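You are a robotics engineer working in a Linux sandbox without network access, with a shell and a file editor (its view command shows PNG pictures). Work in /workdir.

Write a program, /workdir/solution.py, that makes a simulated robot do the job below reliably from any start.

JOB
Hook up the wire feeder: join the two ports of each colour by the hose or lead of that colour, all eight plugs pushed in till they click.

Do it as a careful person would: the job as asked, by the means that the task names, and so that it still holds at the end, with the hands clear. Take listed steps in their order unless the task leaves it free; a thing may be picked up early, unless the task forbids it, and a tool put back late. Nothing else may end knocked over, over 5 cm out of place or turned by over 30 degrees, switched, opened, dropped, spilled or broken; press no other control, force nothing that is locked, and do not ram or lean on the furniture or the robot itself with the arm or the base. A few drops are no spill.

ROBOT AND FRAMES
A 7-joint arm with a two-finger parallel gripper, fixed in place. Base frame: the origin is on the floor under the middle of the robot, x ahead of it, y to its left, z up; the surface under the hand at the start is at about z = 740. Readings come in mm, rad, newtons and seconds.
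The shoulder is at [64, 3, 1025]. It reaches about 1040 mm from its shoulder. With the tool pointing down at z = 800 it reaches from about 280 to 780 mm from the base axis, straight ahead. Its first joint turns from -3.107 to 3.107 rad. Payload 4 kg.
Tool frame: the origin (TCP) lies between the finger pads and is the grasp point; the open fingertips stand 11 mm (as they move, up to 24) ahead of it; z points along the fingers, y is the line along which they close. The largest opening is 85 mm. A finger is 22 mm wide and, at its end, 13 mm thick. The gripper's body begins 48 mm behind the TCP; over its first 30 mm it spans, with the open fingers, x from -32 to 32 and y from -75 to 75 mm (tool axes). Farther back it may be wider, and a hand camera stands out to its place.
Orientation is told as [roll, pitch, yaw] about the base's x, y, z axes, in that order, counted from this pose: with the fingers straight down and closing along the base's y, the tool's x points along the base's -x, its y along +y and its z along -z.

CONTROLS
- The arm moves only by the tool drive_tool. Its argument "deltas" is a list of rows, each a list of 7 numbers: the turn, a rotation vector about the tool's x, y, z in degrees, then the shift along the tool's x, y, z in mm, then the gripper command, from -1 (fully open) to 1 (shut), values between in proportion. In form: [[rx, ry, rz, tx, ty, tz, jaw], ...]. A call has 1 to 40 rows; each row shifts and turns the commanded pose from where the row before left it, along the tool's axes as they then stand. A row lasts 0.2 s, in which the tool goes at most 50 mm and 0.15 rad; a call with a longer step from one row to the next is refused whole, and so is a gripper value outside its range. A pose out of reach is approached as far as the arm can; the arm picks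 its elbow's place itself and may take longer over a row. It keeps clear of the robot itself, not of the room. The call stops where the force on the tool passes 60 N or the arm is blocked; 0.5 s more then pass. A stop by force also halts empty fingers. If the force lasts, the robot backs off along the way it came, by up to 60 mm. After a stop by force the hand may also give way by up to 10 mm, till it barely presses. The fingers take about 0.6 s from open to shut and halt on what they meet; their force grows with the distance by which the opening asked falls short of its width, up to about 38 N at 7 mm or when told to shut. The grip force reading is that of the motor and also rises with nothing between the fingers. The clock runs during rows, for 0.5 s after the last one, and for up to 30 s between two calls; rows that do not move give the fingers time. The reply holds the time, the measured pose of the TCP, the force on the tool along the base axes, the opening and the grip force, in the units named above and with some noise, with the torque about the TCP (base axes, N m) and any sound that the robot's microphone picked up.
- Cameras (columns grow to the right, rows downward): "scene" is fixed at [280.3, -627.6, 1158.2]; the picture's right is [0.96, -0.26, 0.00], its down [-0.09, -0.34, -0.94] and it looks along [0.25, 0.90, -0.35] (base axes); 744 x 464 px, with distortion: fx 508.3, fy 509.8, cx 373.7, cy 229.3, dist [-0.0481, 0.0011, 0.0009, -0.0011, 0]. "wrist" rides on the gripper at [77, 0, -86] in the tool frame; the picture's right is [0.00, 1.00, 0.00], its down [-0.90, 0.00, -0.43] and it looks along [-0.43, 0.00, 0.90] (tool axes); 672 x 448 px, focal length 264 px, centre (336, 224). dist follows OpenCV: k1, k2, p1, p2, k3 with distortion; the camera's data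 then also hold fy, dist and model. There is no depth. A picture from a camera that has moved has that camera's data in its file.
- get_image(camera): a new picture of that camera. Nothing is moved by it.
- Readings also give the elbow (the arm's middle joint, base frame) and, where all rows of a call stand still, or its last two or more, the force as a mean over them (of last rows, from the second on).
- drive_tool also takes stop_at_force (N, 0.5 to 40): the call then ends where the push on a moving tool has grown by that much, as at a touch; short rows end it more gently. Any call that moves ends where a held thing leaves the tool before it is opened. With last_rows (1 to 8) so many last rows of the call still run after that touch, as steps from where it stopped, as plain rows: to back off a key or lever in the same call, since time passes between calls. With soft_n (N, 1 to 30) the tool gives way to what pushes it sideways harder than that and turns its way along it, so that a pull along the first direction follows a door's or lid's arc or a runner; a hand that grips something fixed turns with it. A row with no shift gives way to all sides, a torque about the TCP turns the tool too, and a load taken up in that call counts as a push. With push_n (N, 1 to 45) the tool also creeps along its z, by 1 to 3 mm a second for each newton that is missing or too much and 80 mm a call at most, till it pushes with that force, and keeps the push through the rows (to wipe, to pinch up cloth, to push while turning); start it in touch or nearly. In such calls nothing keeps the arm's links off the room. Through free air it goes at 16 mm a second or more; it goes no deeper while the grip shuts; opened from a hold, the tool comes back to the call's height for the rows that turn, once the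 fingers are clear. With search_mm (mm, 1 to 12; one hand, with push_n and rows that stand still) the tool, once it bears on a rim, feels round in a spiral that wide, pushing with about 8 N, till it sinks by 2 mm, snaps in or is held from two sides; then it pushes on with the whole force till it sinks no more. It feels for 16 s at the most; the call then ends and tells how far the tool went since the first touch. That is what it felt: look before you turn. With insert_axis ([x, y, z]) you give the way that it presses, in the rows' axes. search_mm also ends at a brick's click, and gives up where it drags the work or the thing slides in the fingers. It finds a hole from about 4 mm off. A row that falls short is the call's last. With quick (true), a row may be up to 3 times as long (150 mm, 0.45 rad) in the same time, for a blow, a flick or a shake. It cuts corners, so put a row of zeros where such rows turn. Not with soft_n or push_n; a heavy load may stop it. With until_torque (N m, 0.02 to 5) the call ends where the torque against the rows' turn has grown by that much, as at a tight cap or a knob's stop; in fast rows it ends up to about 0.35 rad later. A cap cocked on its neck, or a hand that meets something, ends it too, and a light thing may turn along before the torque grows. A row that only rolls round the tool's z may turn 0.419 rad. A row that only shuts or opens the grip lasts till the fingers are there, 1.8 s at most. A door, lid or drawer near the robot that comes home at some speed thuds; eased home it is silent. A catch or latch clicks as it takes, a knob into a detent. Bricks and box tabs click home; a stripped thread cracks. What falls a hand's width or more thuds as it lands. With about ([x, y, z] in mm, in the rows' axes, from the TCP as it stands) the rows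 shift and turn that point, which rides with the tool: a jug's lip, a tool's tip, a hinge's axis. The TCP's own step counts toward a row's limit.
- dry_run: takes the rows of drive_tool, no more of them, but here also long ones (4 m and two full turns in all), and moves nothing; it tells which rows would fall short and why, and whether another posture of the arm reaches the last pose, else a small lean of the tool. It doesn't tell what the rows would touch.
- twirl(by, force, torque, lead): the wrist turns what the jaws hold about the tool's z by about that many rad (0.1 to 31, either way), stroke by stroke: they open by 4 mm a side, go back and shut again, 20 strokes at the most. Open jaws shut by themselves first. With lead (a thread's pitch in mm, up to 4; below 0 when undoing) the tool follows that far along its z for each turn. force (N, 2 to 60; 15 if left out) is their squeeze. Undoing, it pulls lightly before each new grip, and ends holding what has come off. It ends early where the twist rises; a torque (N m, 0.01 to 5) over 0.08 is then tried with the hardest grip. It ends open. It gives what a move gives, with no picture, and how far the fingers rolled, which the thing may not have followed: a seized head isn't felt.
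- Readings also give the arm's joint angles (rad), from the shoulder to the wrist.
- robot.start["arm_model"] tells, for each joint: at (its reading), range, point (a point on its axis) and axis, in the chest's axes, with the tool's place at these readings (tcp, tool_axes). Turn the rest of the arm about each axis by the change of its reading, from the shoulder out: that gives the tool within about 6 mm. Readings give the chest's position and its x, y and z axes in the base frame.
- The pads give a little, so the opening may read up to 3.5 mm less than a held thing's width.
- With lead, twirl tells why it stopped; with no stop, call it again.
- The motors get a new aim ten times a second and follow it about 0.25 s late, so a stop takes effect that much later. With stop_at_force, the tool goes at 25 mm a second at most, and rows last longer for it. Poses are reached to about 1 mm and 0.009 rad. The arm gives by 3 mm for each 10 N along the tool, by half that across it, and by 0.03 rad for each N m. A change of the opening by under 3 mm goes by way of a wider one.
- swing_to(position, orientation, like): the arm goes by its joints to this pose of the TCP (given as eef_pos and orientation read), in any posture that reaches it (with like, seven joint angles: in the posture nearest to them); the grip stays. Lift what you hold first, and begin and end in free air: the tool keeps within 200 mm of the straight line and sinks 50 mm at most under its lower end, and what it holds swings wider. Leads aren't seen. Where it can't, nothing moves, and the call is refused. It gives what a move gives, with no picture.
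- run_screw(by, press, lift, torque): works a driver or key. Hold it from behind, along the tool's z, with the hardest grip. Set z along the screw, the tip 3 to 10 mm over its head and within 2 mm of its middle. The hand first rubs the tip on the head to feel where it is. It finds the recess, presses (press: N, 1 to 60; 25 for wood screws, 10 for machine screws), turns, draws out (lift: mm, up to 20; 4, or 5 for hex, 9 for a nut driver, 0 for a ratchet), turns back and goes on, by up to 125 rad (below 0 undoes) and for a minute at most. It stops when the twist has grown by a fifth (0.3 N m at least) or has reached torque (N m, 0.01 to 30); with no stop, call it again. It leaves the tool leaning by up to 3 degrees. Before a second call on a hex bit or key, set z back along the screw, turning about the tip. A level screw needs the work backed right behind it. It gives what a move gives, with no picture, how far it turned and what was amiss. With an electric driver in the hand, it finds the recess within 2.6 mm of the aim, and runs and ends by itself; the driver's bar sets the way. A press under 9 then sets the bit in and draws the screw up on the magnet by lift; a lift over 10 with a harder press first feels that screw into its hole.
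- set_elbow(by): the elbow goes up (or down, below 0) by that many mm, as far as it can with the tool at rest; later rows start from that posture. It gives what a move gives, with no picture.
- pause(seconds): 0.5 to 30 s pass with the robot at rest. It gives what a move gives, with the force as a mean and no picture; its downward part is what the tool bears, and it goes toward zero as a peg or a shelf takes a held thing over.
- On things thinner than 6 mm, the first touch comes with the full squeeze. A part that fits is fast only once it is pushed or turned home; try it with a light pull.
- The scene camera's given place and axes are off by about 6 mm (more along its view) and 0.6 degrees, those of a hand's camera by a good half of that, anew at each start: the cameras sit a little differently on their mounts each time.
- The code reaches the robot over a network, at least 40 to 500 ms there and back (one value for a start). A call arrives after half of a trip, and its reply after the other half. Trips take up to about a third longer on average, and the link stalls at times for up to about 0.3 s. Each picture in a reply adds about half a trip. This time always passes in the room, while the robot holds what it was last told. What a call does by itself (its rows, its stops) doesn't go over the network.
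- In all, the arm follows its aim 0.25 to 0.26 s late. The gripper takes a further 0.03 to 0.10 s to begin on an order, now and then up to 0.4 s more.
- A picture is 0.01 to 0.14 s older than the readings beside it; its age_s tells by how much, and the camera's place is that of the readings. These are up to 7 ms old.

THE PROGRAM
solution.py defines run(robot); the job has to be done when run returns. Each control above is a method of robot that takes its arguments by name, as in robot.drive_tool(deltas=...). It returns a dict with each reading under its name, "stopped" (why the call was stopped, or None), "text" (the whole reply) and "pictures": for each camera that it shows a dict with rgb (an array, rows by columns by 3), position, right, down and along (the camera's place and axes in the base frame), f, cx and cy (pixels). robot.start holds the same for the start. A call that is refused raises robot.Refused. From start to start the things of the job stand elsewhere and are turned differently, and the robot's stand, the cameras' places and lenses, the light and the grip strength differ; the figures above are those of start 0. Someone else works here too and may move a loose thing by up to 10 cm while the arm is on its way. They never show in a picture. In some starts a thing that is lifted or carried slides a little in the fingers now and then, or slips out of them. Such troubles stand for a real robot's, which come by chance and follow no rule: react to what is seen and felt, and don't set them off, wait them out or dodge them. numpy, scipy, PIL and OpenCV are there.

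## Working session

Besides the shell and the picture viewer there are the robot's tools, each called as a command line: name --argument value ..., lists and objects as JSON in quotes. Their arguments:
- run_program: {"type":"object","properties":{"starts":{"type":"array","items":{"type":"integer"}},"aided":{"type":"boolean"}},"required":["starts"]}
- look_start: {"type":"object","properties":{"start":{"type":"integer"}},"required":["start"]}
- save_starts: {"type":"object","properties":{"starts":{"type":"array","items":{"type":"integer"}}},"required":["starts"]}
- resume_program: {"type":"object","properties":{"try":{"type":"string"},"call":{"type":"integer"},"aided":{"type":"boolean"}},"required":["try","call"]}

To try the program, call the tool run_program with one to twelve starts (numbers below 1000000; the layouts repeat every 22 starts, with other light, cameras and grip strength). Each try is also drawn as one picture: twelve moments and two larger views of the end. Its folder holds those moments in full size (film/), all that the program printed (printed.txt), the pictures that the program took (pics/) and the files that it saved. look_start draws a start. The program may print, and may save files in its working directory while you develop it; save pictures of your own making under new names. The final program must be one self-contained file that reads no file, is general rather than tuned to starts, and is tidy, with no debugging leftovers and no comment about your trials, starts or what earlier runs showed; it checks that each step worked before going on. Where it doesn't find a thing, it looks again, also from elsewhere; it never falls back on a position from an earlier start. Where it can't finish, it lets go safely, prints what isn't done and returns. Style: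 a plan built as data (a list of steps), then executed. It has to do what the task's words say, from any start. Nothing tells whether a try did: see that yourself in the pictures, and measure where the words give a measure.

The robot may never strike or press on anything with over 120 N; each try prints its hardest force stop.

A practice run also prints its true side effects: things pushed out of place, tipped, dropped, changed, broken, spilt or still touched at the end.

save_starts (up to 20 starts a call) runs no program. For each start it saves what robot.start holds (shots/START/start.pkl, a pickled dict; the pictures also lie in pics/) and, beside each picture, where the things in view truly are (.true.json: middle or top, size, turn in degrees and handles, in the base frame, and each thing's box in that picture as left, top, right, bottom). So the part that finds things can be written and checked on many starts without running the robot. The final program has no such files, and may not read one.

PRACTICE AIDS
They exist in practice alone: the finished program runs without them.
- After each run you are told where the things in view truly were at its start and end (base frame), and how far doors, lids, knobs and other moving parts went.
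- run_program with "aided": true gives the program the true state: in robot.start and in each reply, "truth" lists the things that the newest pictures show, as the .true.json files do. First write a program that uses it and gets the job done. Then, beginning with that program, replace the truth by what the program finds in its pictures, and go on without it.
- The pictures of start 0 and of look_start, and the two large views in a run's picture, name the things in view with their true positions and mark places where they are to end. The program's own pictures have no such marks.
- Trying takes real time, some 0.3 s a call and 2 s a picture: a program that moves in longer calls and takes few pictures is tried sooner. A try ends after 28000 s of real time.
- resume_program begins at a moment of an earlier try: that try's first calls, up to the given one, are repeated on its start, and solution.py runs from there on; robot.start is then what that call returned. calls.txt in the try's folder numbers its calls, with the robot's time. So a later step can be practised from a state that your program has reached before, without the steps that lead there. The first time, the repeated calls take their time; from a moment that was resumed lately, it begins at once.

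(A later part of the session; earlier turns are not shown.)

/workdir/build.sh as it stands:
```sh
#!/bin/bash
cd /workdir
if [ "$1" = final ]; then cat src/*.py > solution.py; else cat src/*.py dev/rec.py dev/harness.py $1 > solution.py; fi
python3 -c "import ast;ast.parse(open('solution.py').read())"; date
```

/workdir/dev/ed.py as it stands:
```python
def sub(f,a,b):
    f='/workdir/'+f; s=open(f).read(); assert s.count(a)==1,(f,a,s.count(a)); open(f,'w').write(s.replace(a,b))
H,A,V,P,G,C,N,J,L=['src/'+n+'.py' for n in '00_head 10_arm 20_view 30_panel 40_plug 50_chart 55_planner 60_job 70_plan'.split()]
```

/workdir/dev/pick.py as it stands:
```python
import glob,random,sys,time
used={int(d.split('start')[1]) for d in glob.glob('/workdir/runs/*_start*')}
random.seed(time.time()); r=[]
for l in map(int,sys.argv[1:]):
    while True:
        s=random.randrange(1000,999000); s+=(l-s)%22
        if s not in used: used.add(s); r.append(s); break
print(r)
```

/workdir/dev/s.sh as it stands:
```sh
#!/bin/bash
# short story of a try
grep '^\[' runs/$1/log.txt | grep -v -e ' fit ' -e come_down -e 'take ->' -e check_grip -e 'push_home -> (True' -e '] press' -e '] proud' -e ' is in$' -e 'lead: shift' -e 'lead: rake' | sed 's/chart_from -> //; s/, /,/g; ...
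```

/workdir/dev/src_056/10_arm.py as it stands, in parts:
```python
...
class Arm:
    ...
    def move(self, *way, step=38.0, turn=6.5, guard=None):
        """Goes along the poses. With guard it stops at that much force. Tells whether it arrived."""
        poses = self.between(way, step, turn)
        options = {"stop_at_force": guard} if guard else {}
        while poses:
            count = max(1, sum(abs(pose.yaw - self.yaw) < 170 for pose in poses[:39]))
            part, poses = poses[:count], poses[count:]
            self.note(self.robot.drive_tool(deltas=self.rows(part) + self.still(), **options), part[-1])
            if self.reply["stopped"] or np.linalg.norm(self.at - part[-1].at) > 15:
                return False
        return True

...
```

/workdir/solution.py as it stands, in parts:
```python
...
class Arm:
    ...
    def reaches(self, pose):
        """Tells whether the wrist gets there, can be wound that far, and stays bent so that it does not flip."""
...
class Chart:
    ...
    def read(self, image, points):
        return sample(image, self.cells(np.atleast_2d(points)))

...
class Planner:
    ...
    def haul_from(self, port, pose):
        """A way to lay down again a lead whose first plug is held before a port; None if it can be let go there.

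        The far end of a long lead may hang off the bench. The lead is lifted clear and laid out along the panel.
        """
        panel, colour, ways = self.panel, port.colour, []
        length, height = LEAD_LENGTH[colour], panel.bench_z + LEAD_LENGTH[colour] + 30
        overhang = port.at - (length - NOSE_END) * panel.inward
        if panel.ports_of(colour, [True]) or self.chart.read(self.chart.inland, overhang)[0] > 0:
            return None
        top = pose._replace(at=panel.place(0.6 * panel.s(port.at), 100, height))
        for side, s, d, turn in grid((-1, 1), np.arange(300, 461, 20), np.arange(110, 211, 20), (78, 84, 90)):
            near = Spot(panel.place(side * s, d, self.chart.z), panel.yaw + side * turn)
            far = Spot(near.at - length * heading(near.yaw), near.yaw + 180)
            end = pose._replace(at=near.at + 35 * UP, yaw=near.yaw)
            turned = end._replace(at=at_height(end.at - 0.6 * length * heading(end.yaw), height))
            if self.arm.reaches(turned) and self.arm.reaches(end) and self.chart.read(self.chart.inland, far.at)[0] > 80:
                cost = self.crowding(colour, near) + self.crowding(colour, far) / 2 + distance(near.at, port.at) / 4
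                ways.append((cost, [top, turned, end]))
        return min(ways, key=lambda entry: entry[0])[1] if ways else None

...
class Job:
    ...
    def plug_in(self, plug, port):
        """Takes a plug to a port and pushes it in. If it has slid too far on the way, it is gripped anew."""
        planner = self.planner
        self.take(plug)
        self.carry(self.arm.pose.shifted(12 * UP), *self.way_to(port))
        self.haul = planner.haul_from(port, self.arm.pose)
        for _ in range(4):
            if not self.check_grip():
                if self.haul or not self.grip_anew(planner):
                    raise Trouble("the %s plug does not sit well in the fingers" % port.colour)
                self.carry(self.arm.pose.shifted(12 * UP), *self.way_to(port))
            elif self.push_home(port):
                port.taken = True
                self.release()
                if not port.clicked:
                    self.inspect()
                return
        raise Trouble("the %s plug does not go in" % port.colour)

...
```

run_program --starts '[983355,311343,354221,176571,172721,600203,773478,401414,687229,747204,149477]' --aided true

```text
start 983355: the program ran to its end; ended at 802 s after 372 calls; force stops 0; side effects: none; picture: runs/057_start983355/film.png
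truly, at the start (base frame, mm): red water hose middle [358.0, 461.0, 744.0]; red hose plug middle [278.0, 602.0, 749.0], turned 31.0 degrees; red hose plug middle [446.0, 324.0, 749.0], turned -149.0 degrees; blue water hose middle [273.0, 317.0, 744.0]; blue hose plug middle [146.0, 462.0, 749.0], turned 46.0 degrees; blue hose plug middle [423.0, 195.0, 749.0], turned -134.0 degrees; green gas hose middle [633.0, 147.0, 744.0]; green hose plug middle [506.0, 249.0, 749.0], turned 53.0 degrees; green hose plug middle [765.0, 52.0, 749.0], turned -127.0 degrees; yellow control lead middle [566.0, 2.0, 744.0]; yellow plug middle [411.0, 118.0, 749.0], turned 58.0 degrees; yellow plug middle [737.0, -87.0, 749.0], turned -122.0 degrees
truly, at the end (base frame, mm): red water hose middle [367.0, 336.0, 772.0]; red hose plug middle [404.0, 426.0, 780.0], turned -46.0 degrees; red hose plug middle [460.0, 371.0, 780.0], turned -45.0 degrees; blue water hose middle [363.0, 331.0, 767.0]; blue hose plug middle [362.0, 468.0, 780.0], turned -45.0 degrees; blue hose plug middle [500.0, 330.0, 780.0], turned -46.0 degrees; green gas hose middle [545.0, 156.0, 777.0]; green hose plug middle [583.0, 248.0, 780.0], turned 135.0 degrees; green hose plug middle [635.0, 196.0, 780.0], turned 135.0 degrees; yellow control lead middle [550.0, 147.0, 767.0]; yellow plug middle [542.0, 289.0, 780.0], turned -44.0 degrees; yellow plug middle [691.0, 140.0, 780.0], turned -46.0 degrees
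[372] All eight plugs are in.

start 311343: the program ran to its end; ended at 778 s after 373 calls; force stops 0; side effects: none; picture: runs/057_start311343/film.png
truly, at the start (base frame, mm): red water hose middle [358.0, 461.0, 744.0]; red hose plug middle [278.0, 602.0, 749.0], turned 31.0 degrees; red hose plug middle [446.0, 324.0, 749.0], turned -149.0 degrees; blue water hose middle [273.0, 317.0, 744.0]; blue hose plug middle [146.0, 462.0, 749.0], turned 46.0 degrees; blue hose plug middle [423.0, 195.0, 749.0], turned -134.0 degrees; green gas hose middle [633.0, 147.0, 744.0]; green hose plug middle [506.0, 249.0, 749.0], turned 53.0 degrees; green hose plug middle [765.0, 52.0, 749.0], turned -127.0 degrees; yellow control lead middle [566.0, 2.0, 744.0]; yellow plug middle [411.0, 118.0, 749.0], turned 58.0 degrees; yellow plug middle [737.0, -86.0, 749.0], turned -122.0 degrees
truly, at the end (base frame, mm): red water hose middle [368.0, 335.0, 771.0]; red hose plug middle [405.0, 426.0, 780.0], turned -45.0 degrees; red hose plug middle [460.0, 371.0, 780.0], turned -45.0 degrees; blue water hose middle [360.0, 332.0, 782.0]; blue hose plug middle [501.0, 330.0, 780.0], turned 134.0 degrees; blue hose plug middle [362.0, 468.0, 780.0], turned 135.0 degrees; green gas hose middle [543.0, 159.0, 769.0]; green hose plug middle [583.0, 248.0, 780.0], turned -45.0 degrees; green hose plug middle [635.0, 196.0, 780.0], turned -44.0 degrees; yellow control lead middle [548.0, 147.0, 782.0]; yellow plug middle [691.0, 140.0, 780.0], turned -46.0 degrees; yellow plug middle [542.0, 289.0, 780.0], turned -46.0 degrees
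[373] All eight plugs are in.

start 354221: the program ran to its end; ended at 612 s after 295 calls; force stops 0; side effects: none; picture: runs/057_start354221/film.png
truly, at the start (base frame, mm): red water hose middle [358.0, 461.0, 744.0]; red hose plug middle [278.0, 602.0, 749.0], turned 31.0 degrees; red hose plug middle [446.0, 324.0, 749.0], turned -149.0 degrees; blue water hose middle [273.0, 317.0, 744.0]; blue hose plug middle [146.0, 462.0, 749.0], turned 46.0 degrees; blue hose plug middle [423.0, 195.0, 749.0], turned -134.0 degrees; green gas hose middle [633.0, 147.0, 744.0]; green hose plug middle [506.0, 249.0, 749.0], turned 53.0 degrees; green hose plug middle [765.0, 52.0, 749.0], turned -127.0 degrees; yellow control lead middle [566.0, 2.0, 744.0]; yellow plug middle [411.0, 118.0, 749.0], turned 58.0 degrees; yellow plug middle [737.0, -86.0, 749.0], turned -122.0 degrees
truly, at the end (base frame, mm): red water hose middle [369.0, 334.0, 772.0]; red hose plug middle [405.0, 426.0, 780.0], turned -45.0 degrees; red hose plug middle [460.0, 371.0, 780.0], turned -45.0 degrees; blue water hose middle [363.0, 331.0, 768.0]; blue hose plug middle [362.0, 468.0, 780.0], turned -45.0 degrees; blue hose plug middle [500.0, 330.0, 780.0], turned -46.0 degrees; green gas hose middle [543.0, 160.0, 768.0]; green hose plug middle [583.0, 248.0, 780.0], turned -46.0 degrees; green hose plug middle [635.0, 196.0, 780.0], turned -45.0 degrees; yellow control lead middle [549.0, 147.0, 771.0]; yellow plug middle [542.0, 289.0, 780.0], turned -44.0 degrees; yellow plug middle [691.0, 140.0, 780.0], turned -45.0 degrees
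[295] All eight plugs are in.

start 176571: the program ran to its end; ended at 751 s after 340 calls; force stops 0; side effects: none; picture: runs/057_start176571/film.png
truly, at the start (base frame, mm): red water hose middle [358.0, 461.0, 744.0]; red hose plug middle [278.0, 602.0, 749.0], turned 31.0 degrees; red hose plug middle [446.0, 324.0, 749.0], turned -149.0 degrees; blue water hose middle [273.0, 317.0, 744.0]; blue hose plug middle [146.0, 462.0, 749.0], turned 46.0 degrees; blue hose plug middle [423.0, 195.0, 749.0], turned -134.0 degrees; green gas hose middle [633.0, 147.0, 744.0]; green hose plug middle [506.0, 249.0, 749.0], turned 53.0 degrees; green hose plug middle [765.0, 52.0, 749.0], turned -127.0 degrees; yellow control lead middle [566.0, 2.0, 744.0]; yellow plug middle [411.0, 118.0, 749.0], turned 58.0 degrees; yellow plug middle [737.0, -86.0, 749.0], turned -122.0 degrees
truly, at the end (base frame, mm): red water hose middle [368.0, 335.0, 771.0]; red hose plug middle [404.0, 426.0, 780.0], turned -46.0 degrees; red hose plug middle [460.0, 371.0, 780.0], turned -45.0 degrees; blue water hose middle [363.0, 331.0, 767.0]; blue hose plug middle [362.0, 468.0, 780.0], turned -45.0 degrees; blue hose plug middle [500.0, 330.0, 780.0], turned -46.0 degrees; green gas hose middle [543.0, 160.0, 767.0]; green hose plug middle [583.0, 248.0, 780.0], turned -45.0 degrees; green hose plug middle [635.0, 196.0, 780.0], turned -45.0 degrees; yellow control lead middle [549.0, 147.0, 770.0]; yellow plug middle [542.0, 288.0, 780.0], turned -44.0 degrees; yellow plug middle [691.0, 140.0, 780.0], turned -46.0 degrees
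[340] All eight plugs are in.

start 172721: the program ran to its end; ended at 783 s after 352 calls; force stops 0; side effects: none; picture: runs/057_start172721/film.png
truly, at the start (base frame, mm): red water hose middle [358.0, 461.0, 744.0]; red hose plug middle [278.0, 602.0, 749.0], turned 31.0 degrees; red hose plug middle [446.0, 324.0, 749.0], turned -149.0 degrees; blue water hose middle [273.0, 317.0, 744.0]; blue hose plug middle [146.0, 462.0, 749.0], turned 46.0 degrees; blue hose plug middle [423.0, 195.0, 749.0], turned -134.0 degrees; green gas hose middle [633.0, 147.0, 744.0]; green hose plug middle [506.0, 249.0, 749.0], turned 53.0 degrees; green hose plug middle [765.0, 52.0, 749.0], turned -127.0 degrees; yellow control lead middle [566.0, 2.0, 744.0]; yellow plug middle [411.0, 118.0, 749.0], turned 58.0 degrees; yellow plug middle [737.0, -87.0, 749.0], turned -122.0 degrees
truly, at the end (base frame, mm): red water hose middle [367.0, 335.0, 772.0]; red hose plug middle [404.0, 426.0, 780.0], turned -46.0 degrees; red hose plug middle [460.0, 371.0, 780.0], turned -45.0 degrees; blue water hose middle [363.0, 331.0, 767.0]; blue hose plug middle [362.0, 468.0, 780.0], turned -45.0 degrees; blue hose plug middle [500.0, 330.0, 780.0], turned -46.0 degrees; green gas hose middle [542.0, 160.0, 767.0]; green hose plug middle [583.0, 248.0, 780.0], turned -45.0 degrees; green hose plug middle [635.0, 196.0, 780.0], turned -45.0 degrees; yellow control lead middle [550.0, 147.0, 770.0]; yellow plug middle [542.0, 288.0, 780.0], turned -44.0 degrees; yellow plug middle [691.0, 140.0, 780.0], turned -45.0 degrees
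[352] All eight plugs are in.

start 600203: the program ran to its end; ended at 674 s after 307 calls; force stops 0; side effects: none; picture: runs/057_start600203/film.png
truly, at the start (base frame, mm): red water hose middle [358.0, 461.0, 744.0]; red hose plug middle [278.0, 602.0, 749.0], turned 31.0 degrees; red hose plug middle [446.0, 324.0, 749.0], turned -149.0 degrees; blue water hose middle [273.0, 317.0, 744.0]; blue hose plug middle [146.0, 462.0, 749.0], turned 46.0 degrees; blue hose plug middle [423.0, 195.0, 749.0], turned -134.0 degrees; green gas hose middle [633.0, 147.0, 744.0]; green hose plug middle [506.0, 249.0, 749.0], turned 53.0 degrees; green hose plug middle [765.0, 52.0, 749.0], turned -127.0 degrees; yellow control lead middle [566.0, 2.0, 744.0]; yellow plug middle [411.0, 118.0, 749.0], turned 58.0 degrees; yellow plug middle [737.0, -86.0, 749.0], turned -122.0 degrees
truly, at the end (base frame, mm): red water hose middle [369.0, 334.0, 772.0]; red hose plug middle [405.0, 426.0, 780.0], turned -45.0 degrees; red hose plug middle [460.0, 371.0, 780.0], turned -45.0 degrees; blue water hose middle [362.0, 331.0, 767.0]; blue hose plug middle [362.0, 468.0, 780.0], turned -45.0 degrees; blue hose plug middle [500.0, 330.0, 780.0], turned -46.0 degrees; green gas hose middle [543.0, 160.0, 768.0]; green hose plug middle [583.0, 248.0, 780.0], turned -45.0 degrees; green hose plug middle [635.0, 196.0, 780.0], turned -45.0 degrees; yellow control lead middle [549.0, 147.0, 771.0]; yellow plug middle [542.0, 289.0, 780.0], turned -44.0 degrees; yellow plug middle [691.0, 140.0, 780.0], turned -45.0 degrees
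[307] All eight plugs are in.

start 773478: the program ran to its end; ended at 742 s after 360 calls; force stops 0; side effects: none; picture: runs/057_start773478/film.png
truly, at the start (base frame, mm): red water hose middle [593.0, 437.0, 744.0]; red hose plug middle [576.0, 598.0, 749.0], turned 8.0 degrees; red hose plug middle [620.0, 276.0, 749.0], turned -172.0 degrees; blue water hose middle [502.0, 466.0, 744.0]; blue hose plug middle [489.0, 659.0, 749.0], turned 9.0 degrees; blue hose plug middle [547.0, 278.0, 749.0], turned -171.0 degrees; green gas hose middle [628.0, -33.0, 744.0]; green hose plug middle [625.0, 129.0, 749.0], turned 2.0 degrees; green hose plug middle [639.0, -196.0, 749.0], turned -178.0 degrees; yellow control lead middle [430.0, -36.0, 744.0]; yellow plug middle [461.0, 155.0, 749.0], turned -5.0 degrees; yellow plug middle [430.0, -229.0, 749.0], turned 175.0 degrees
truly, at the end (base frame, mm): red water hose middle [547.0, 326.0, 771.0]; red hose plug middle [638.0, 365.0, 780.0], turned -90.0 degrees; red hose plug middle [638.0, 287.0, 780.0], turned -90.0 degrees; blue water hose middle [541.0, 326.0, 764.0]; blue hose plug middle [638.0, 425.0, 780.0], turned -90.0 degrees; blue hose plug middle [638.0, 229.0, 780.0], turned -90.0 degrees; green gas hose middle [547.0, 78.0, 768.0]; green hose plug middle [637.0, 113.0, 780.0], turned -90.0 degrees; green hose plug middle [637.0, 40.0, 780.0], turned -90.0 degrees; yellow control lead middle [542.0, 65.0, 771.0]; yellow plug middle [637.0, 170.0, 780.0], turned -89.0 degrees; yellow plug middle [637.0, -40.0, 780.0], turned -90.0 degrees
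[360] All eight plugs are in.

start 401414: the program ran to its end; ended at 968 s after 416 calls; force stops 0; side effects: none; picture: runs/057_start401414/film.png
truly, at the start (base frame, mm): red water hose middle [593.0, 437.0, 744.0]; red hose plug middle [575.0, 599.0, 749.0], turned 8.0 degrees; red hose plug middle [620.0, 277.0, 749.0], turned -172.0 degrees; blue water hose middle [502.0, 466.0, 744.0]; blue hose plug middle [488.0, 659.0, 749.0], turned 9.0 degrees; blue hose plug middle [547.0, 278.0, 749.0], turned -171.0 degrees; green gas hose middle [628.0, -33.0, 744.0]; green hose plug middle [625.0, 129.0, 749.0], turned 3.0 degrees; green hose plug middle [639.0, -195.0, 749.0], turned -178.0 degrees; yellow control lead middle [430.0, -35.0, 744.0]; yellow plug middle [461.0, 155.0, 749.0], turned -5.0 degrees; yellow plug middle [430.0, -229.0, 749.0], turned 175.0 degrees
truly, at the end (base frame, mm): red water hose middle [547.0, 326.0, 771.0]; red hose plug middle [637.0, 365.0, 780.0], turned -90.0 degrees; red hose plug middle [637.0, 287.0, 779.0], turned -91.0 degrees; blue water hose middle [541.0, 327.0, 766.0]; blue hose plug middle [637.0, 425.0, 780.0], turned -90.0 degrees; blue hose plug middle [637.0, 229.0, 780.0], turned -90.0 degrees; green gas hose middle [547.0, 79.0, 767.0]; green hose plug middle [637.0, 113.0, 780.0], turned -90.0 degrees; green hose plug middle [637.0, 40.0, 780.0], turned -90.0 degrees; yellow control lead middle [542.0, 65.0, 769.0]; yellow plug middle [637.0, 171.0, 780.0], turned -89.0 degrees; yellow plug middle [637.0, -40.0, 780.0], turned -90.0 degrees
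[416] All eight plugs are in.

start 687229: the program ran to its end; ended at 930 s after 443 calls; force stops 0; side effects: none; picture: runs/057_start687229/film.png
truly, at the start (base frame, mm): red water hose middle [602.0, 356.0, 744.0]; red hose plug middle [596.0, 518.0, 749.0], turned 4.0 degrees; red hose plug middle [618.0, 194.0, 749.0], turned -176.0 degrees; blue water hose middle [457.0, 348.0, 744.0]; blue hose plug middle [476.0, 541.0, 749.0], turned -1.0 degrees; blue hose plug middle [471.0, 156.0, 749.0], turned 179.0 degrees; green gas hose middle [597.0, -48.0, 744.0]; green hose plug middle [619.0, 113.0, 749.0], turned -6.0 degrees; green hose plug middle [583.0, -210.0, 749.0], turned 174.0 degrees; yellow control lead middle [514.0, 24.0, 744.0]; yellow plug middle [549.0, 214.0, 749.0], turned -5.0 degrees; yellow plug middle [512.0, -169.0, 749.0], turned 174.0 degrees
truly, at the end (base frame, mm): red water hose middle [547.0, 326.0, 771.0]; red hose plug middle [638.0, 365.0, 780.0], turned -90.0 degrees; red hose plug middle [638.0, 287.0, 780.0], turned -90.0 degrees; blue water hose middle [541.0, 327.0, 767.0]; blue hose plug middle [638.0, 425.0, 780.0], turned -90.0 degrees; blue hose plug middle [637.0, 229.0, 780.0], turned -91.0 degrees; green gas hose middle [546.0, 80.0, 771.0]; green hose plug middle [638.0, 113.0, 780.0], turned -90.0 degrees; green hose plug middle [638.0, 40.0, 780.0], turned -90.0 degrees; yellow control lead middle [545.0, 63.0, 790.0]; yellow plug middle [638.0, 171.0, 780.0], turned 90.0 degrees; yellow plug middle [637.0, -40.0, 780.0], turned 90.0 degrees
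[443] All eight plugs are in.

start 747204: the program ran to its end; ended at 749 s after 363 calls; force stops 0; side effects: none; picture: runs/057_start747204/film.png
truly, at the start (base frame, mm): red water hose middle [627.0, 449.0, 744.0]; red hose plug middle [666.0, 607.0, 749.0], turned -12.0 degrees; red hose plug middle [597.0, 290.0, 749.0], turned 168.0 degrees; blue water hose middle [511.0, 471.0, 744.0]; blue hose plug middle [521.0, 664.0, 749.0], turned 2.0 degrees; blue hose plug middle [533.0, 279.0, 749.0], turned -178.0 degrees; green gas hose middle [575.0, -6.0, 744.0]; green hose plug middle [571.0, 157.0, 749.0], turned 3.0 degrees; green hose plug middle [588.0, -168.0, 749.0], turned -177.0 degrees; yellow control lead middle [444.0, -7.0, 744.0]; yellow plug middle [502.0, 177.0, 749.0], turned -13.0 degrees; yellow plug middle [418.0, -198.0, 749.0], turned 167.0 degrees
truly, at the end (base frame, mm): red water hose middle [547.0, 326.0, 771.0]; red hose plug middle [637.0, 365.0, 780.0], turned -91.0 degrees; red hose plug middle [638.0, 287.0, 780.0], turned -90.0 degrees; blue water hose middle [541.0, 327.0, 767.0]; blue hose plug middle [638.0, 425.0, 780.0], turned -90.0 degrees; blue hose plug middle [637.0, 229.0, 780.0], turned -91.0 degrees; green gas hose middle [547.0, 79.0, 768.0]; green hose plug middle [637.0, 113.0, 780.0], turned -91.0 degrees; green hose plug middle [637.0, 40.0, 780.0], turned -90.0 degrees; yellow control lead middle [542.0, 65.0, 771.0]; yellow plug middle [637.0, 170.0, 780.0], turned -89.0 degrees; yellow plug middle [637.0, -40.0, 780.0], turned -90.0 degrees
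[363] All eight plugs are in.

start 149477: the program ran to its end; ended at 798 s after 417 calls; force stops 0; side effects: none; picture: runs/057_start149477/film.png
truly, at the start (base frame, mm): red water hose middle [577.0, 449.0, 744.0]; red hose plug middle [574.0, 612.0, 749.0], turned 3.0 degrees; red hose plug middle [589.0, 287.0, 749.0], turned -177.0 degrees; blue water hose middle [474.0, 436.0, 744.0]; blue hose plug middle [435.0, 625.0, 749.0], turned 17.0 degrees; blue hose plug middle [544.0, 256.0, 749.0], turned -164.0 degrees; green gas hose middle [620.0, -65.0, 744.0]; green hose plug middle [608.0, 97.0, 749.0], turned 6.0 degrees; green hose plug middle [641.0, -226.0, 749.0], turned -174.0 degrees; yellow control lead middle [472.0, 80.0, 744.0]; yellow plug middle [436.0, 270.0, 749.0], turned 16.0 degrees; yellow plug middle [539.0, -101.0, 749.0], turned -164.0 degrees
truly, at the end (base frame, mm): red water hose middle [547.0, 327.0, 770.0]; red hose plug middle [638.0, 365.0, 780.0], turned -90.0 degrees; red hose plug middle [638.0, 287.0, 780.0], turned -89.0 degrees; blue water hose middle [539.0, 326.0, 769.0]; blue hose plug middle [638.0, 424.0, 780.0], turned -89.0 degrees; blue hose plug middle [637.0, 229.0, 780.0], turned -91.0 degrees; green gas hose middle [550.0, 85.0, 767.0]; green hose plug middle [637.0, 113.0, 780.0], turned -91.0 degrees; green hose plug middle [637.0, 39.0, 780.0], turned -89.0 degrees; yellow control lead middle [543.0, 70.0, 761.0]; yellow plug middle [637.0, 170.0, 780.0], turned -89.0 degrees; yellow plug middle [637.0, -39.0, 780.0], turned -92.0 degrees
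[417] All eight plugs are in.
```

```bash
cd /workdir && for d in runs/057_*; do s=${d#runs/057_start}; echo "== $s L$((s%22)) shifts=$(grep -c '] shift' $d/log.txt) regrips=$(grep -c '] regrip' $d/log.txt) thud=$(grep -c thud $d/log.txt): $(grep '>>' $d/log.txt | grep -v "Not done\|All eight\|ANEW" | sed 's/^\[\([0-9]*\) [0-9]*s\] >>/\1/; s/, /,/g; s/\.[0-9]*,/,/g; s/\.[0-9]*)/)/g; s/connect: the //; s/\(HAUL [a-z]*\).*=>/\1 =>/; s/ offered//' | cut -c1-60 | tr '\n' ';' | cut -c1-420)"; done
```

```text
== 149477 L9 shifts=5 regrips=3 thud=0: 57 RESCUE red plug_in 200 (614,78,748);91 green plug does not lie as it was charted;105 green plug does not lie as it was charted;148 hand or the lead has snagged;249 SLID ('yellow',0) 7;334 SLID ('blue',0) 10;
== 172721 L21 shifts=4 regrips=2 thud=0: 189 SLID ('blue',0) 9;271 SLID ('yellow',0) 8;
== 176571 L21 shifts=5 regrips=2 thud=0: 175 SLID ('blue',0) 8;250 SLID ('yellow',0) 8;
== 311343 L21 shifts=1 regrips=0 thud=0: 184 SLID ('blue',0) 11;193 blue plug does not sit well in the fingers;210 HAUL blue => [(-54,161,749,72),(300,-1,749,-122)];280 SLID ('yellow',0) 11;289 yellow plug does not sit well in the fingers;306 HAUL yellow => [(-290,121,749,-77),(75,203,749,101)];
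== 354221 L21 shifts=2 regrips=3 thud=0: 147 SLID ('yellow',0) 9;220 SLID ('blue',0) 10;
== 401414 L2 shifts=3 regrips=2 thud=0: 58 RESCUE red plug_in 200 (612,86,749);70 hand or the lead has snagged;82 RESCUE red plug_in 400 (612,85,749);124 connect: something is under the fingers beside the green;142 connect: something is under the fingers beside the green;235 SLID ('yellow',0) 10;312 connect: something is under the fingers beside the blue ;326 SLID ('blue',0) 11;
== 600203 L21 shifts=2 regrips=3 thud=0: 152 SLID ('blue',0) 8;233 SLID ('yellow',0) 11;
== 687229 L15 shifts=3 regrips=2 thud=0: 144 fingers do not hold the green plug by its barrel;165 fingers do not hold the green plug by its barrel;187 fingers do not hold the green plug by its barrel;229 SLID ('yellow',0) 11;237 yellow plug does not sit well in the fingers;254 HAUL yellow => [(32,81,750,-93),(-359,115,749,88)];366 SLID ('blue',0) 8;
== 747204 L18 shifts=5 regrips=4 thud=0: 59 RESCUE blue shift 502 (95,298,749);220 SLID ('yellow',0) 9;292 SLID ('blue',0) 11;
== 773478 L2 shifts=5 regrips=1 thud=0: 200 SLID ('yellow',0) 11;
== 983355 L21 shifts=5 regrips=2 thud=0: 102 REMOVAL green 586;209 SLID ('blue',0) 7;290 SLID ('yellow',0) 9;
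```

```bash
cd /workdir && f=runs/057_start311343/log.txt; n=$(grep -n "HAUL blue" $f | cut -d: -f1); sed -n "$((n-19)),$((n+14))p" $f | grep -v picture | sed 's/ q6=.*q7=[-0-9.]*//; s/, /,/g; s/stop_at_force/g/' | cut -c1-290; dev/s.sh 057_start687229 200 | grep -v "order\|hold ->" | sed 's/ r\[.*\( g\[\)/\1/; s/ b\[.*\( y\[\)/\1/' | sed -n '/^\[1[3-9][0-9] /p' | cut -c1-140 | head -20
```

```text
[193 376s] check_grip -> (array([12. , 0. ,15.2]),np.float64(-11.7))
[193 376s] >> connect: the blue plug does not sit well in the fingers
   195 380.2 drive 8 g=8.0 p[446.7,277.0,797.0] o[-0.1,-12.0,45.2] F[0.6,-0.2,0.0] w17.9 
   196 388.8 drive 40 g=8.0 p[448.1,268.5,991.5] o[0.0,-12.0,45.2] F[1.0,0.1,-0.1] w17.9 
   197 396.0 drive 33 g=8.0 p[449.4,261.3,1151.1] o[0.0,-12.1,45.2] F[-0.2,0.8,-1.5] w17.9 
   199 402.6 drive 29 g=8.0 p[357.9,303.8,1149.3] o[0.2,-11.8,129.2] F[0.4,-0.6,-0.2] w17.9 
   201 411.5 drive 40 g=8.0 p[293.3,381.4,987.2] o[0.1,-11.7,129.1] F[-0.6,-0.5,0.0] w17.9 
   202 420.1 drive 40 g=8.0 p[227.5,460.4,823.2] o[0.1,-11.7,129.1] F[-0.4,-0.6,-0.4] w17.9 
   203 422.8 drive 10 g=8.0 p[214.3,479.6,785.3] o[0.1,-11.7,129.1] F[-0.3,-0.1,-0.6] w17.9 
   205 425.2 drive 8 g=3 p[214.4,479.0,766.1] o[0.1,-11.7,129.1] F[-0.1,0.5,0.7] w17.9 stopped in row 8: the force on the tool changed by as much as was asked; the commanded pose now lies on the row's line,as far along as the tool got
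   206 426.3 drive 1  p[214.4,479.0,766.1] o[0.1,-11.7,129.1] F[-0.7,0.2,0.4] w27.7 
   207 430.1 drive 16 g=8.0 p[215.4,479.3,840.1] o[0.1,-11.7,129.1] F[-0.8,-0.4,0.9] w27.7 
   208 431.3 drive 3  p[216.5,479.5,875.7] o[0.1,-11.7,129.1] F[-0.1,1.3,-0.1] w27.7 
   209 434.1 pause 0 seconds=2 p[216.6,479.4,875.3] o[0.1,-11.7,129.1] F[0.1,-0.5,0.4] w27.7 
[210 434s] >> HAUL blue [(88,353,621.4,149),(31,66,780.0,-1)] [(5,221,810.5,-171),(17,107,1134.0,0)] [(-3,133,807.5,-87),(105,135,1132.0,83)] [(-45,152,749.0,-92),(330,112,768.0,84)] => [(-54,161,749.0,72),(300,-1,749.0,-122)]
   211 437.9 drive 15  p[273.3,385.6,963.7] o[0.0,7.7,45.3] F[-1.3,-0.5,-0.1] w85.2 
   213 440.2 drive 7  p[407.9,250.4,964.2] o[0.0,8.1,44.9] F[-0.5,0.5,0.2] w85.2 
   215 442.3 drive 6  p[543.9,117.1,963.2] o[0.0,8.1,44.9] F[0.0,-0.2,0.1] w85.2 
   217 444.3 drive 6  p[675.0,-17.7,965.8] o[0.0,8.1,44.9] F[-0.2,0.4,-0.1] w85.2 
[218 444s] chart_from -> b[(-44,158,-108),(291,4,60)] y[(-426,143,-78),(-62,226,102)]
[218 444s] plug_in ('blue',(-44,158,749.1),'->',(30,0,780.1))
   219 449.9 drive 18  p[387.7,146.5,860.3] o[-0.1,-12.0,-62.8] F[0.3,-0.6,-0.1] w28.0 
[220 450s] fit 1 (-44,158,748.9) -1.6 1.0 err [  10.8    0.3   -0.1 -178.6   -1.6]
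   221 451.7 drive 4  p[450.9,179.2,820.0] o[0.2,-12.1,-61.7] F[0.1,0.0,-0.2] w28.0 
[135 282s] g[(-309,128,-78)] y[(-2,144,96),(-373,138,-90)]
[135 282s] plug_in ('green',(-309,128,748),'->',(-159,0,779))
[139 290s] measure -> ((-310,129,748),0,'tilt',12.0,'w',28.0,'roll',0.0,'perch',True)
[144 302s] >> connect: the fingers do not hold the green plug by its barrel
[156 321s] g[(-307,126,-78)] y[(-2,144,96),(-374,132,-90)]
[156 321s] plug_in ('green',(-307,126,748),'->',(-159,0,779))
[160 328s] measure -> ((-308,126,748),0,'tilt',12.0,'w',28.0,'roll',0.0,'perch',True)
[165 341s] >> connect: the fingers do not hold the green plug by its barrel
[177 359s] g[(-305,123,-78)] y[(-373,132,-90),(-1,145,96)]
[177 359s] plug_in ('green',(-305,123,748),'->',(-159,0,779))
[181 366s] measure -> ((-306,123,748),0,'tilt',12.0,'w',28.0,'roll',0.0,'perch',True)
[187 380s] >> connect: the fingers do not hold the green plug by its barrel
[199 397s] g[(-306,122,-78)] y[(-2,144,96),(-372,130,-90)]
[199 397s] plug_in ('green',(-306,122,748),'->',(-159,0,779))
```

```bash
cd /workdir && python3 - <<'E'
exec(open('dev/ed.py').read())
sub(N,'''            if self.arm.reaches(turned) and self.arm.reaches(end) and self.chart.read(self.chart.inland, far.at)[0] > 80:
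''','''            if all(map(self.arm.reaches, (turned, end))) and self.chart.read(self.chart.inland, far.at)[0] > 80:
''')
sub(J,'''        """Takes a plug to a port and pushes it in. If it has slid too far on the way, it is gripped anew."""
''','''        """Takes a plug to a port and pushes it in.

        If it has slid too far on the way, it is gripped anew, unless its lead could slide off the bench meanwhile.
        """
''')
E
./build.sh final; awk 'length>120' solution.py | wc -l; python3 -m pyflakes solution.py 2>&1 | head; diff dev/final_052.py solution.py | grep '^[<>]' | cut -c1-125; cp solution.py dev/final_058.py; cp -r src dev/src_058; python3 dev/pick.py 0 1 3 4 5 6 8 10 12 14 16 19; python3 dev/pick.py 18 2 9 15 13 21 7 11 17 20
```

```text
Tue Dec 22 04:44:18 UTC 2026
0
python3.13: No module named pyflakes
<         return self.shifts(colour, plug) + (self.rakes(plug) if plug else [])
>         return self.shifts(colour, plug) + (self.rakes(plug) + self.removals(plug) if plug else [])
<     def clearings(self, colour, end):
>     def clearings(self, colour, end, least_pull):
<         for along, across in grid(np.arange(-60, 161, 20), np.arange(-120, 121, 15)):
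>         for along, across in grid(np.arange(least_pull, 161, 20), np.arange(-120, 121, 15)):
<     def shifts(self, colour, plug):
>     def shifts(self, colour, plug, least_pull=-60):
<         places, moves = self.curves(seated[0]) if seated else self.clearings(colour, end), []
>         places, moves = self.curves(seated[0]) if seated else self.clearings(colour, end, least_pull), []
>     def removals(self, plug):
>         """Moves that draw a loose lead away by its far end, from a plug that two shifts have not got clear of it."""
>         moves = []
>         for colour, ends in self.chart.plugs.items():
>             if colour != plug.colour and len(ends) == 2 and self.repeats("lay", plug.at, 120.0) > 1:
>                 near, far = sorted(ends, key=lambda end: distance(end.at, plug.at))
>                 if distance(near.at, plug.at) < 55:
>                     moves += self.shifts(colour, far, least_pull=100)
>         return moves
> 
>     def haul_from(self, port, pose):
>         """A way to lay down again a lead whose first plug is held before a port; None if it can be let go there.
> 
>         The far end of a long lead may hang off the bench. The lead is lifted clear and laid out along the panel.
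>         """
>         panel, colour, ways = self.panel, port.colour, []
>         length, height = LEAD_LENGTH[colour], panel.bench_z + LEAD_LENGTH[colour] + 30
>         overhang = port.at - (length - NOSE_END) * panel.inward
>         if panel.ports_of(colour, [True]) or self.chart.read(self.chart.inland, overhang)[0] > 0:
>             return None
>         top = pose._replace(at=panel.place(0.6 * panel.s(port.at), 100, height))
>         for side, s, d, turn in grid((-1, 1), np.arange(300, 461, 20), np.arange(110, 211, 20), (78, 84, 90)):
>             near = Spot(panel.place(side * s, d, self.chart.z), panel.yaw + side * turn)
>             far = Spot(near.at - length * heading(near.yaw), near.yaw + 180)
>             end = pose._replace(at=near.at + 35 * UP, yaw=near.yaw)
>             turned = end._replace(at=at_height(end.at - 0.6 * length * heading(end.yaw), height))
>             if all(map(self.arm.reaches, (turned, end))) and self.chart.read(self.chart.inland, far.at)[0] > 80:
>                 cost = self.crowding(colour, near) + self.crowding(colour, far) / 2 + distance(near.at, port.at) / 4
>                 ways.append((cost, [top, turned, end]))
>         return min(ways, key=lambda entry: entry[0])[1] if ways else None
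> 
<         self.panel = self.planner = self.held = None
>         self.panel = self.planner = self.held = self.haul = None
<         """Sets down whatever the fingers hold, opens them and lifts them clear."""
<         arm, panel = self.arm, self.panel
<         self.held = self.planner = None
>         """Sets down whatever the fingers hold, opens them and lifts them clear. A hanging lead is hauled in first."""
>         arm, panel, haul = self.arm, self.panel, self.haul
>         self.held = self.planner = self.haul = None
>             if haul:
>                 arm.move(*haul, step=5.0, turn=3.0, guard=SNAG)
<         self.held = None
>         self.held = self.haul = None
<         """Takes a plug to a port and pushes it in. If it has slid too far on the way, it is gripped anew."""
>         """Takes a plug to a port and pushes it in.
> 
>         If it has slid too far on the way, it is gripped anew, unless its lead could slide off the bench meanwhile.
>         """
>         self.haul = planner.haul_from(port, self.arm.pose)
<                 if not self.grip_anew(planner):
>                 if self.haul or not self.grip_anew(planner):
[207306, 103753, 536077, 881412, 375435, 737908, 231756, 255716, 768142, 488084, 29628, 484151]
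[784186, 157192, 848879, 373245, 611349, 82565, 614093, 908831, 245735, 874322]
```

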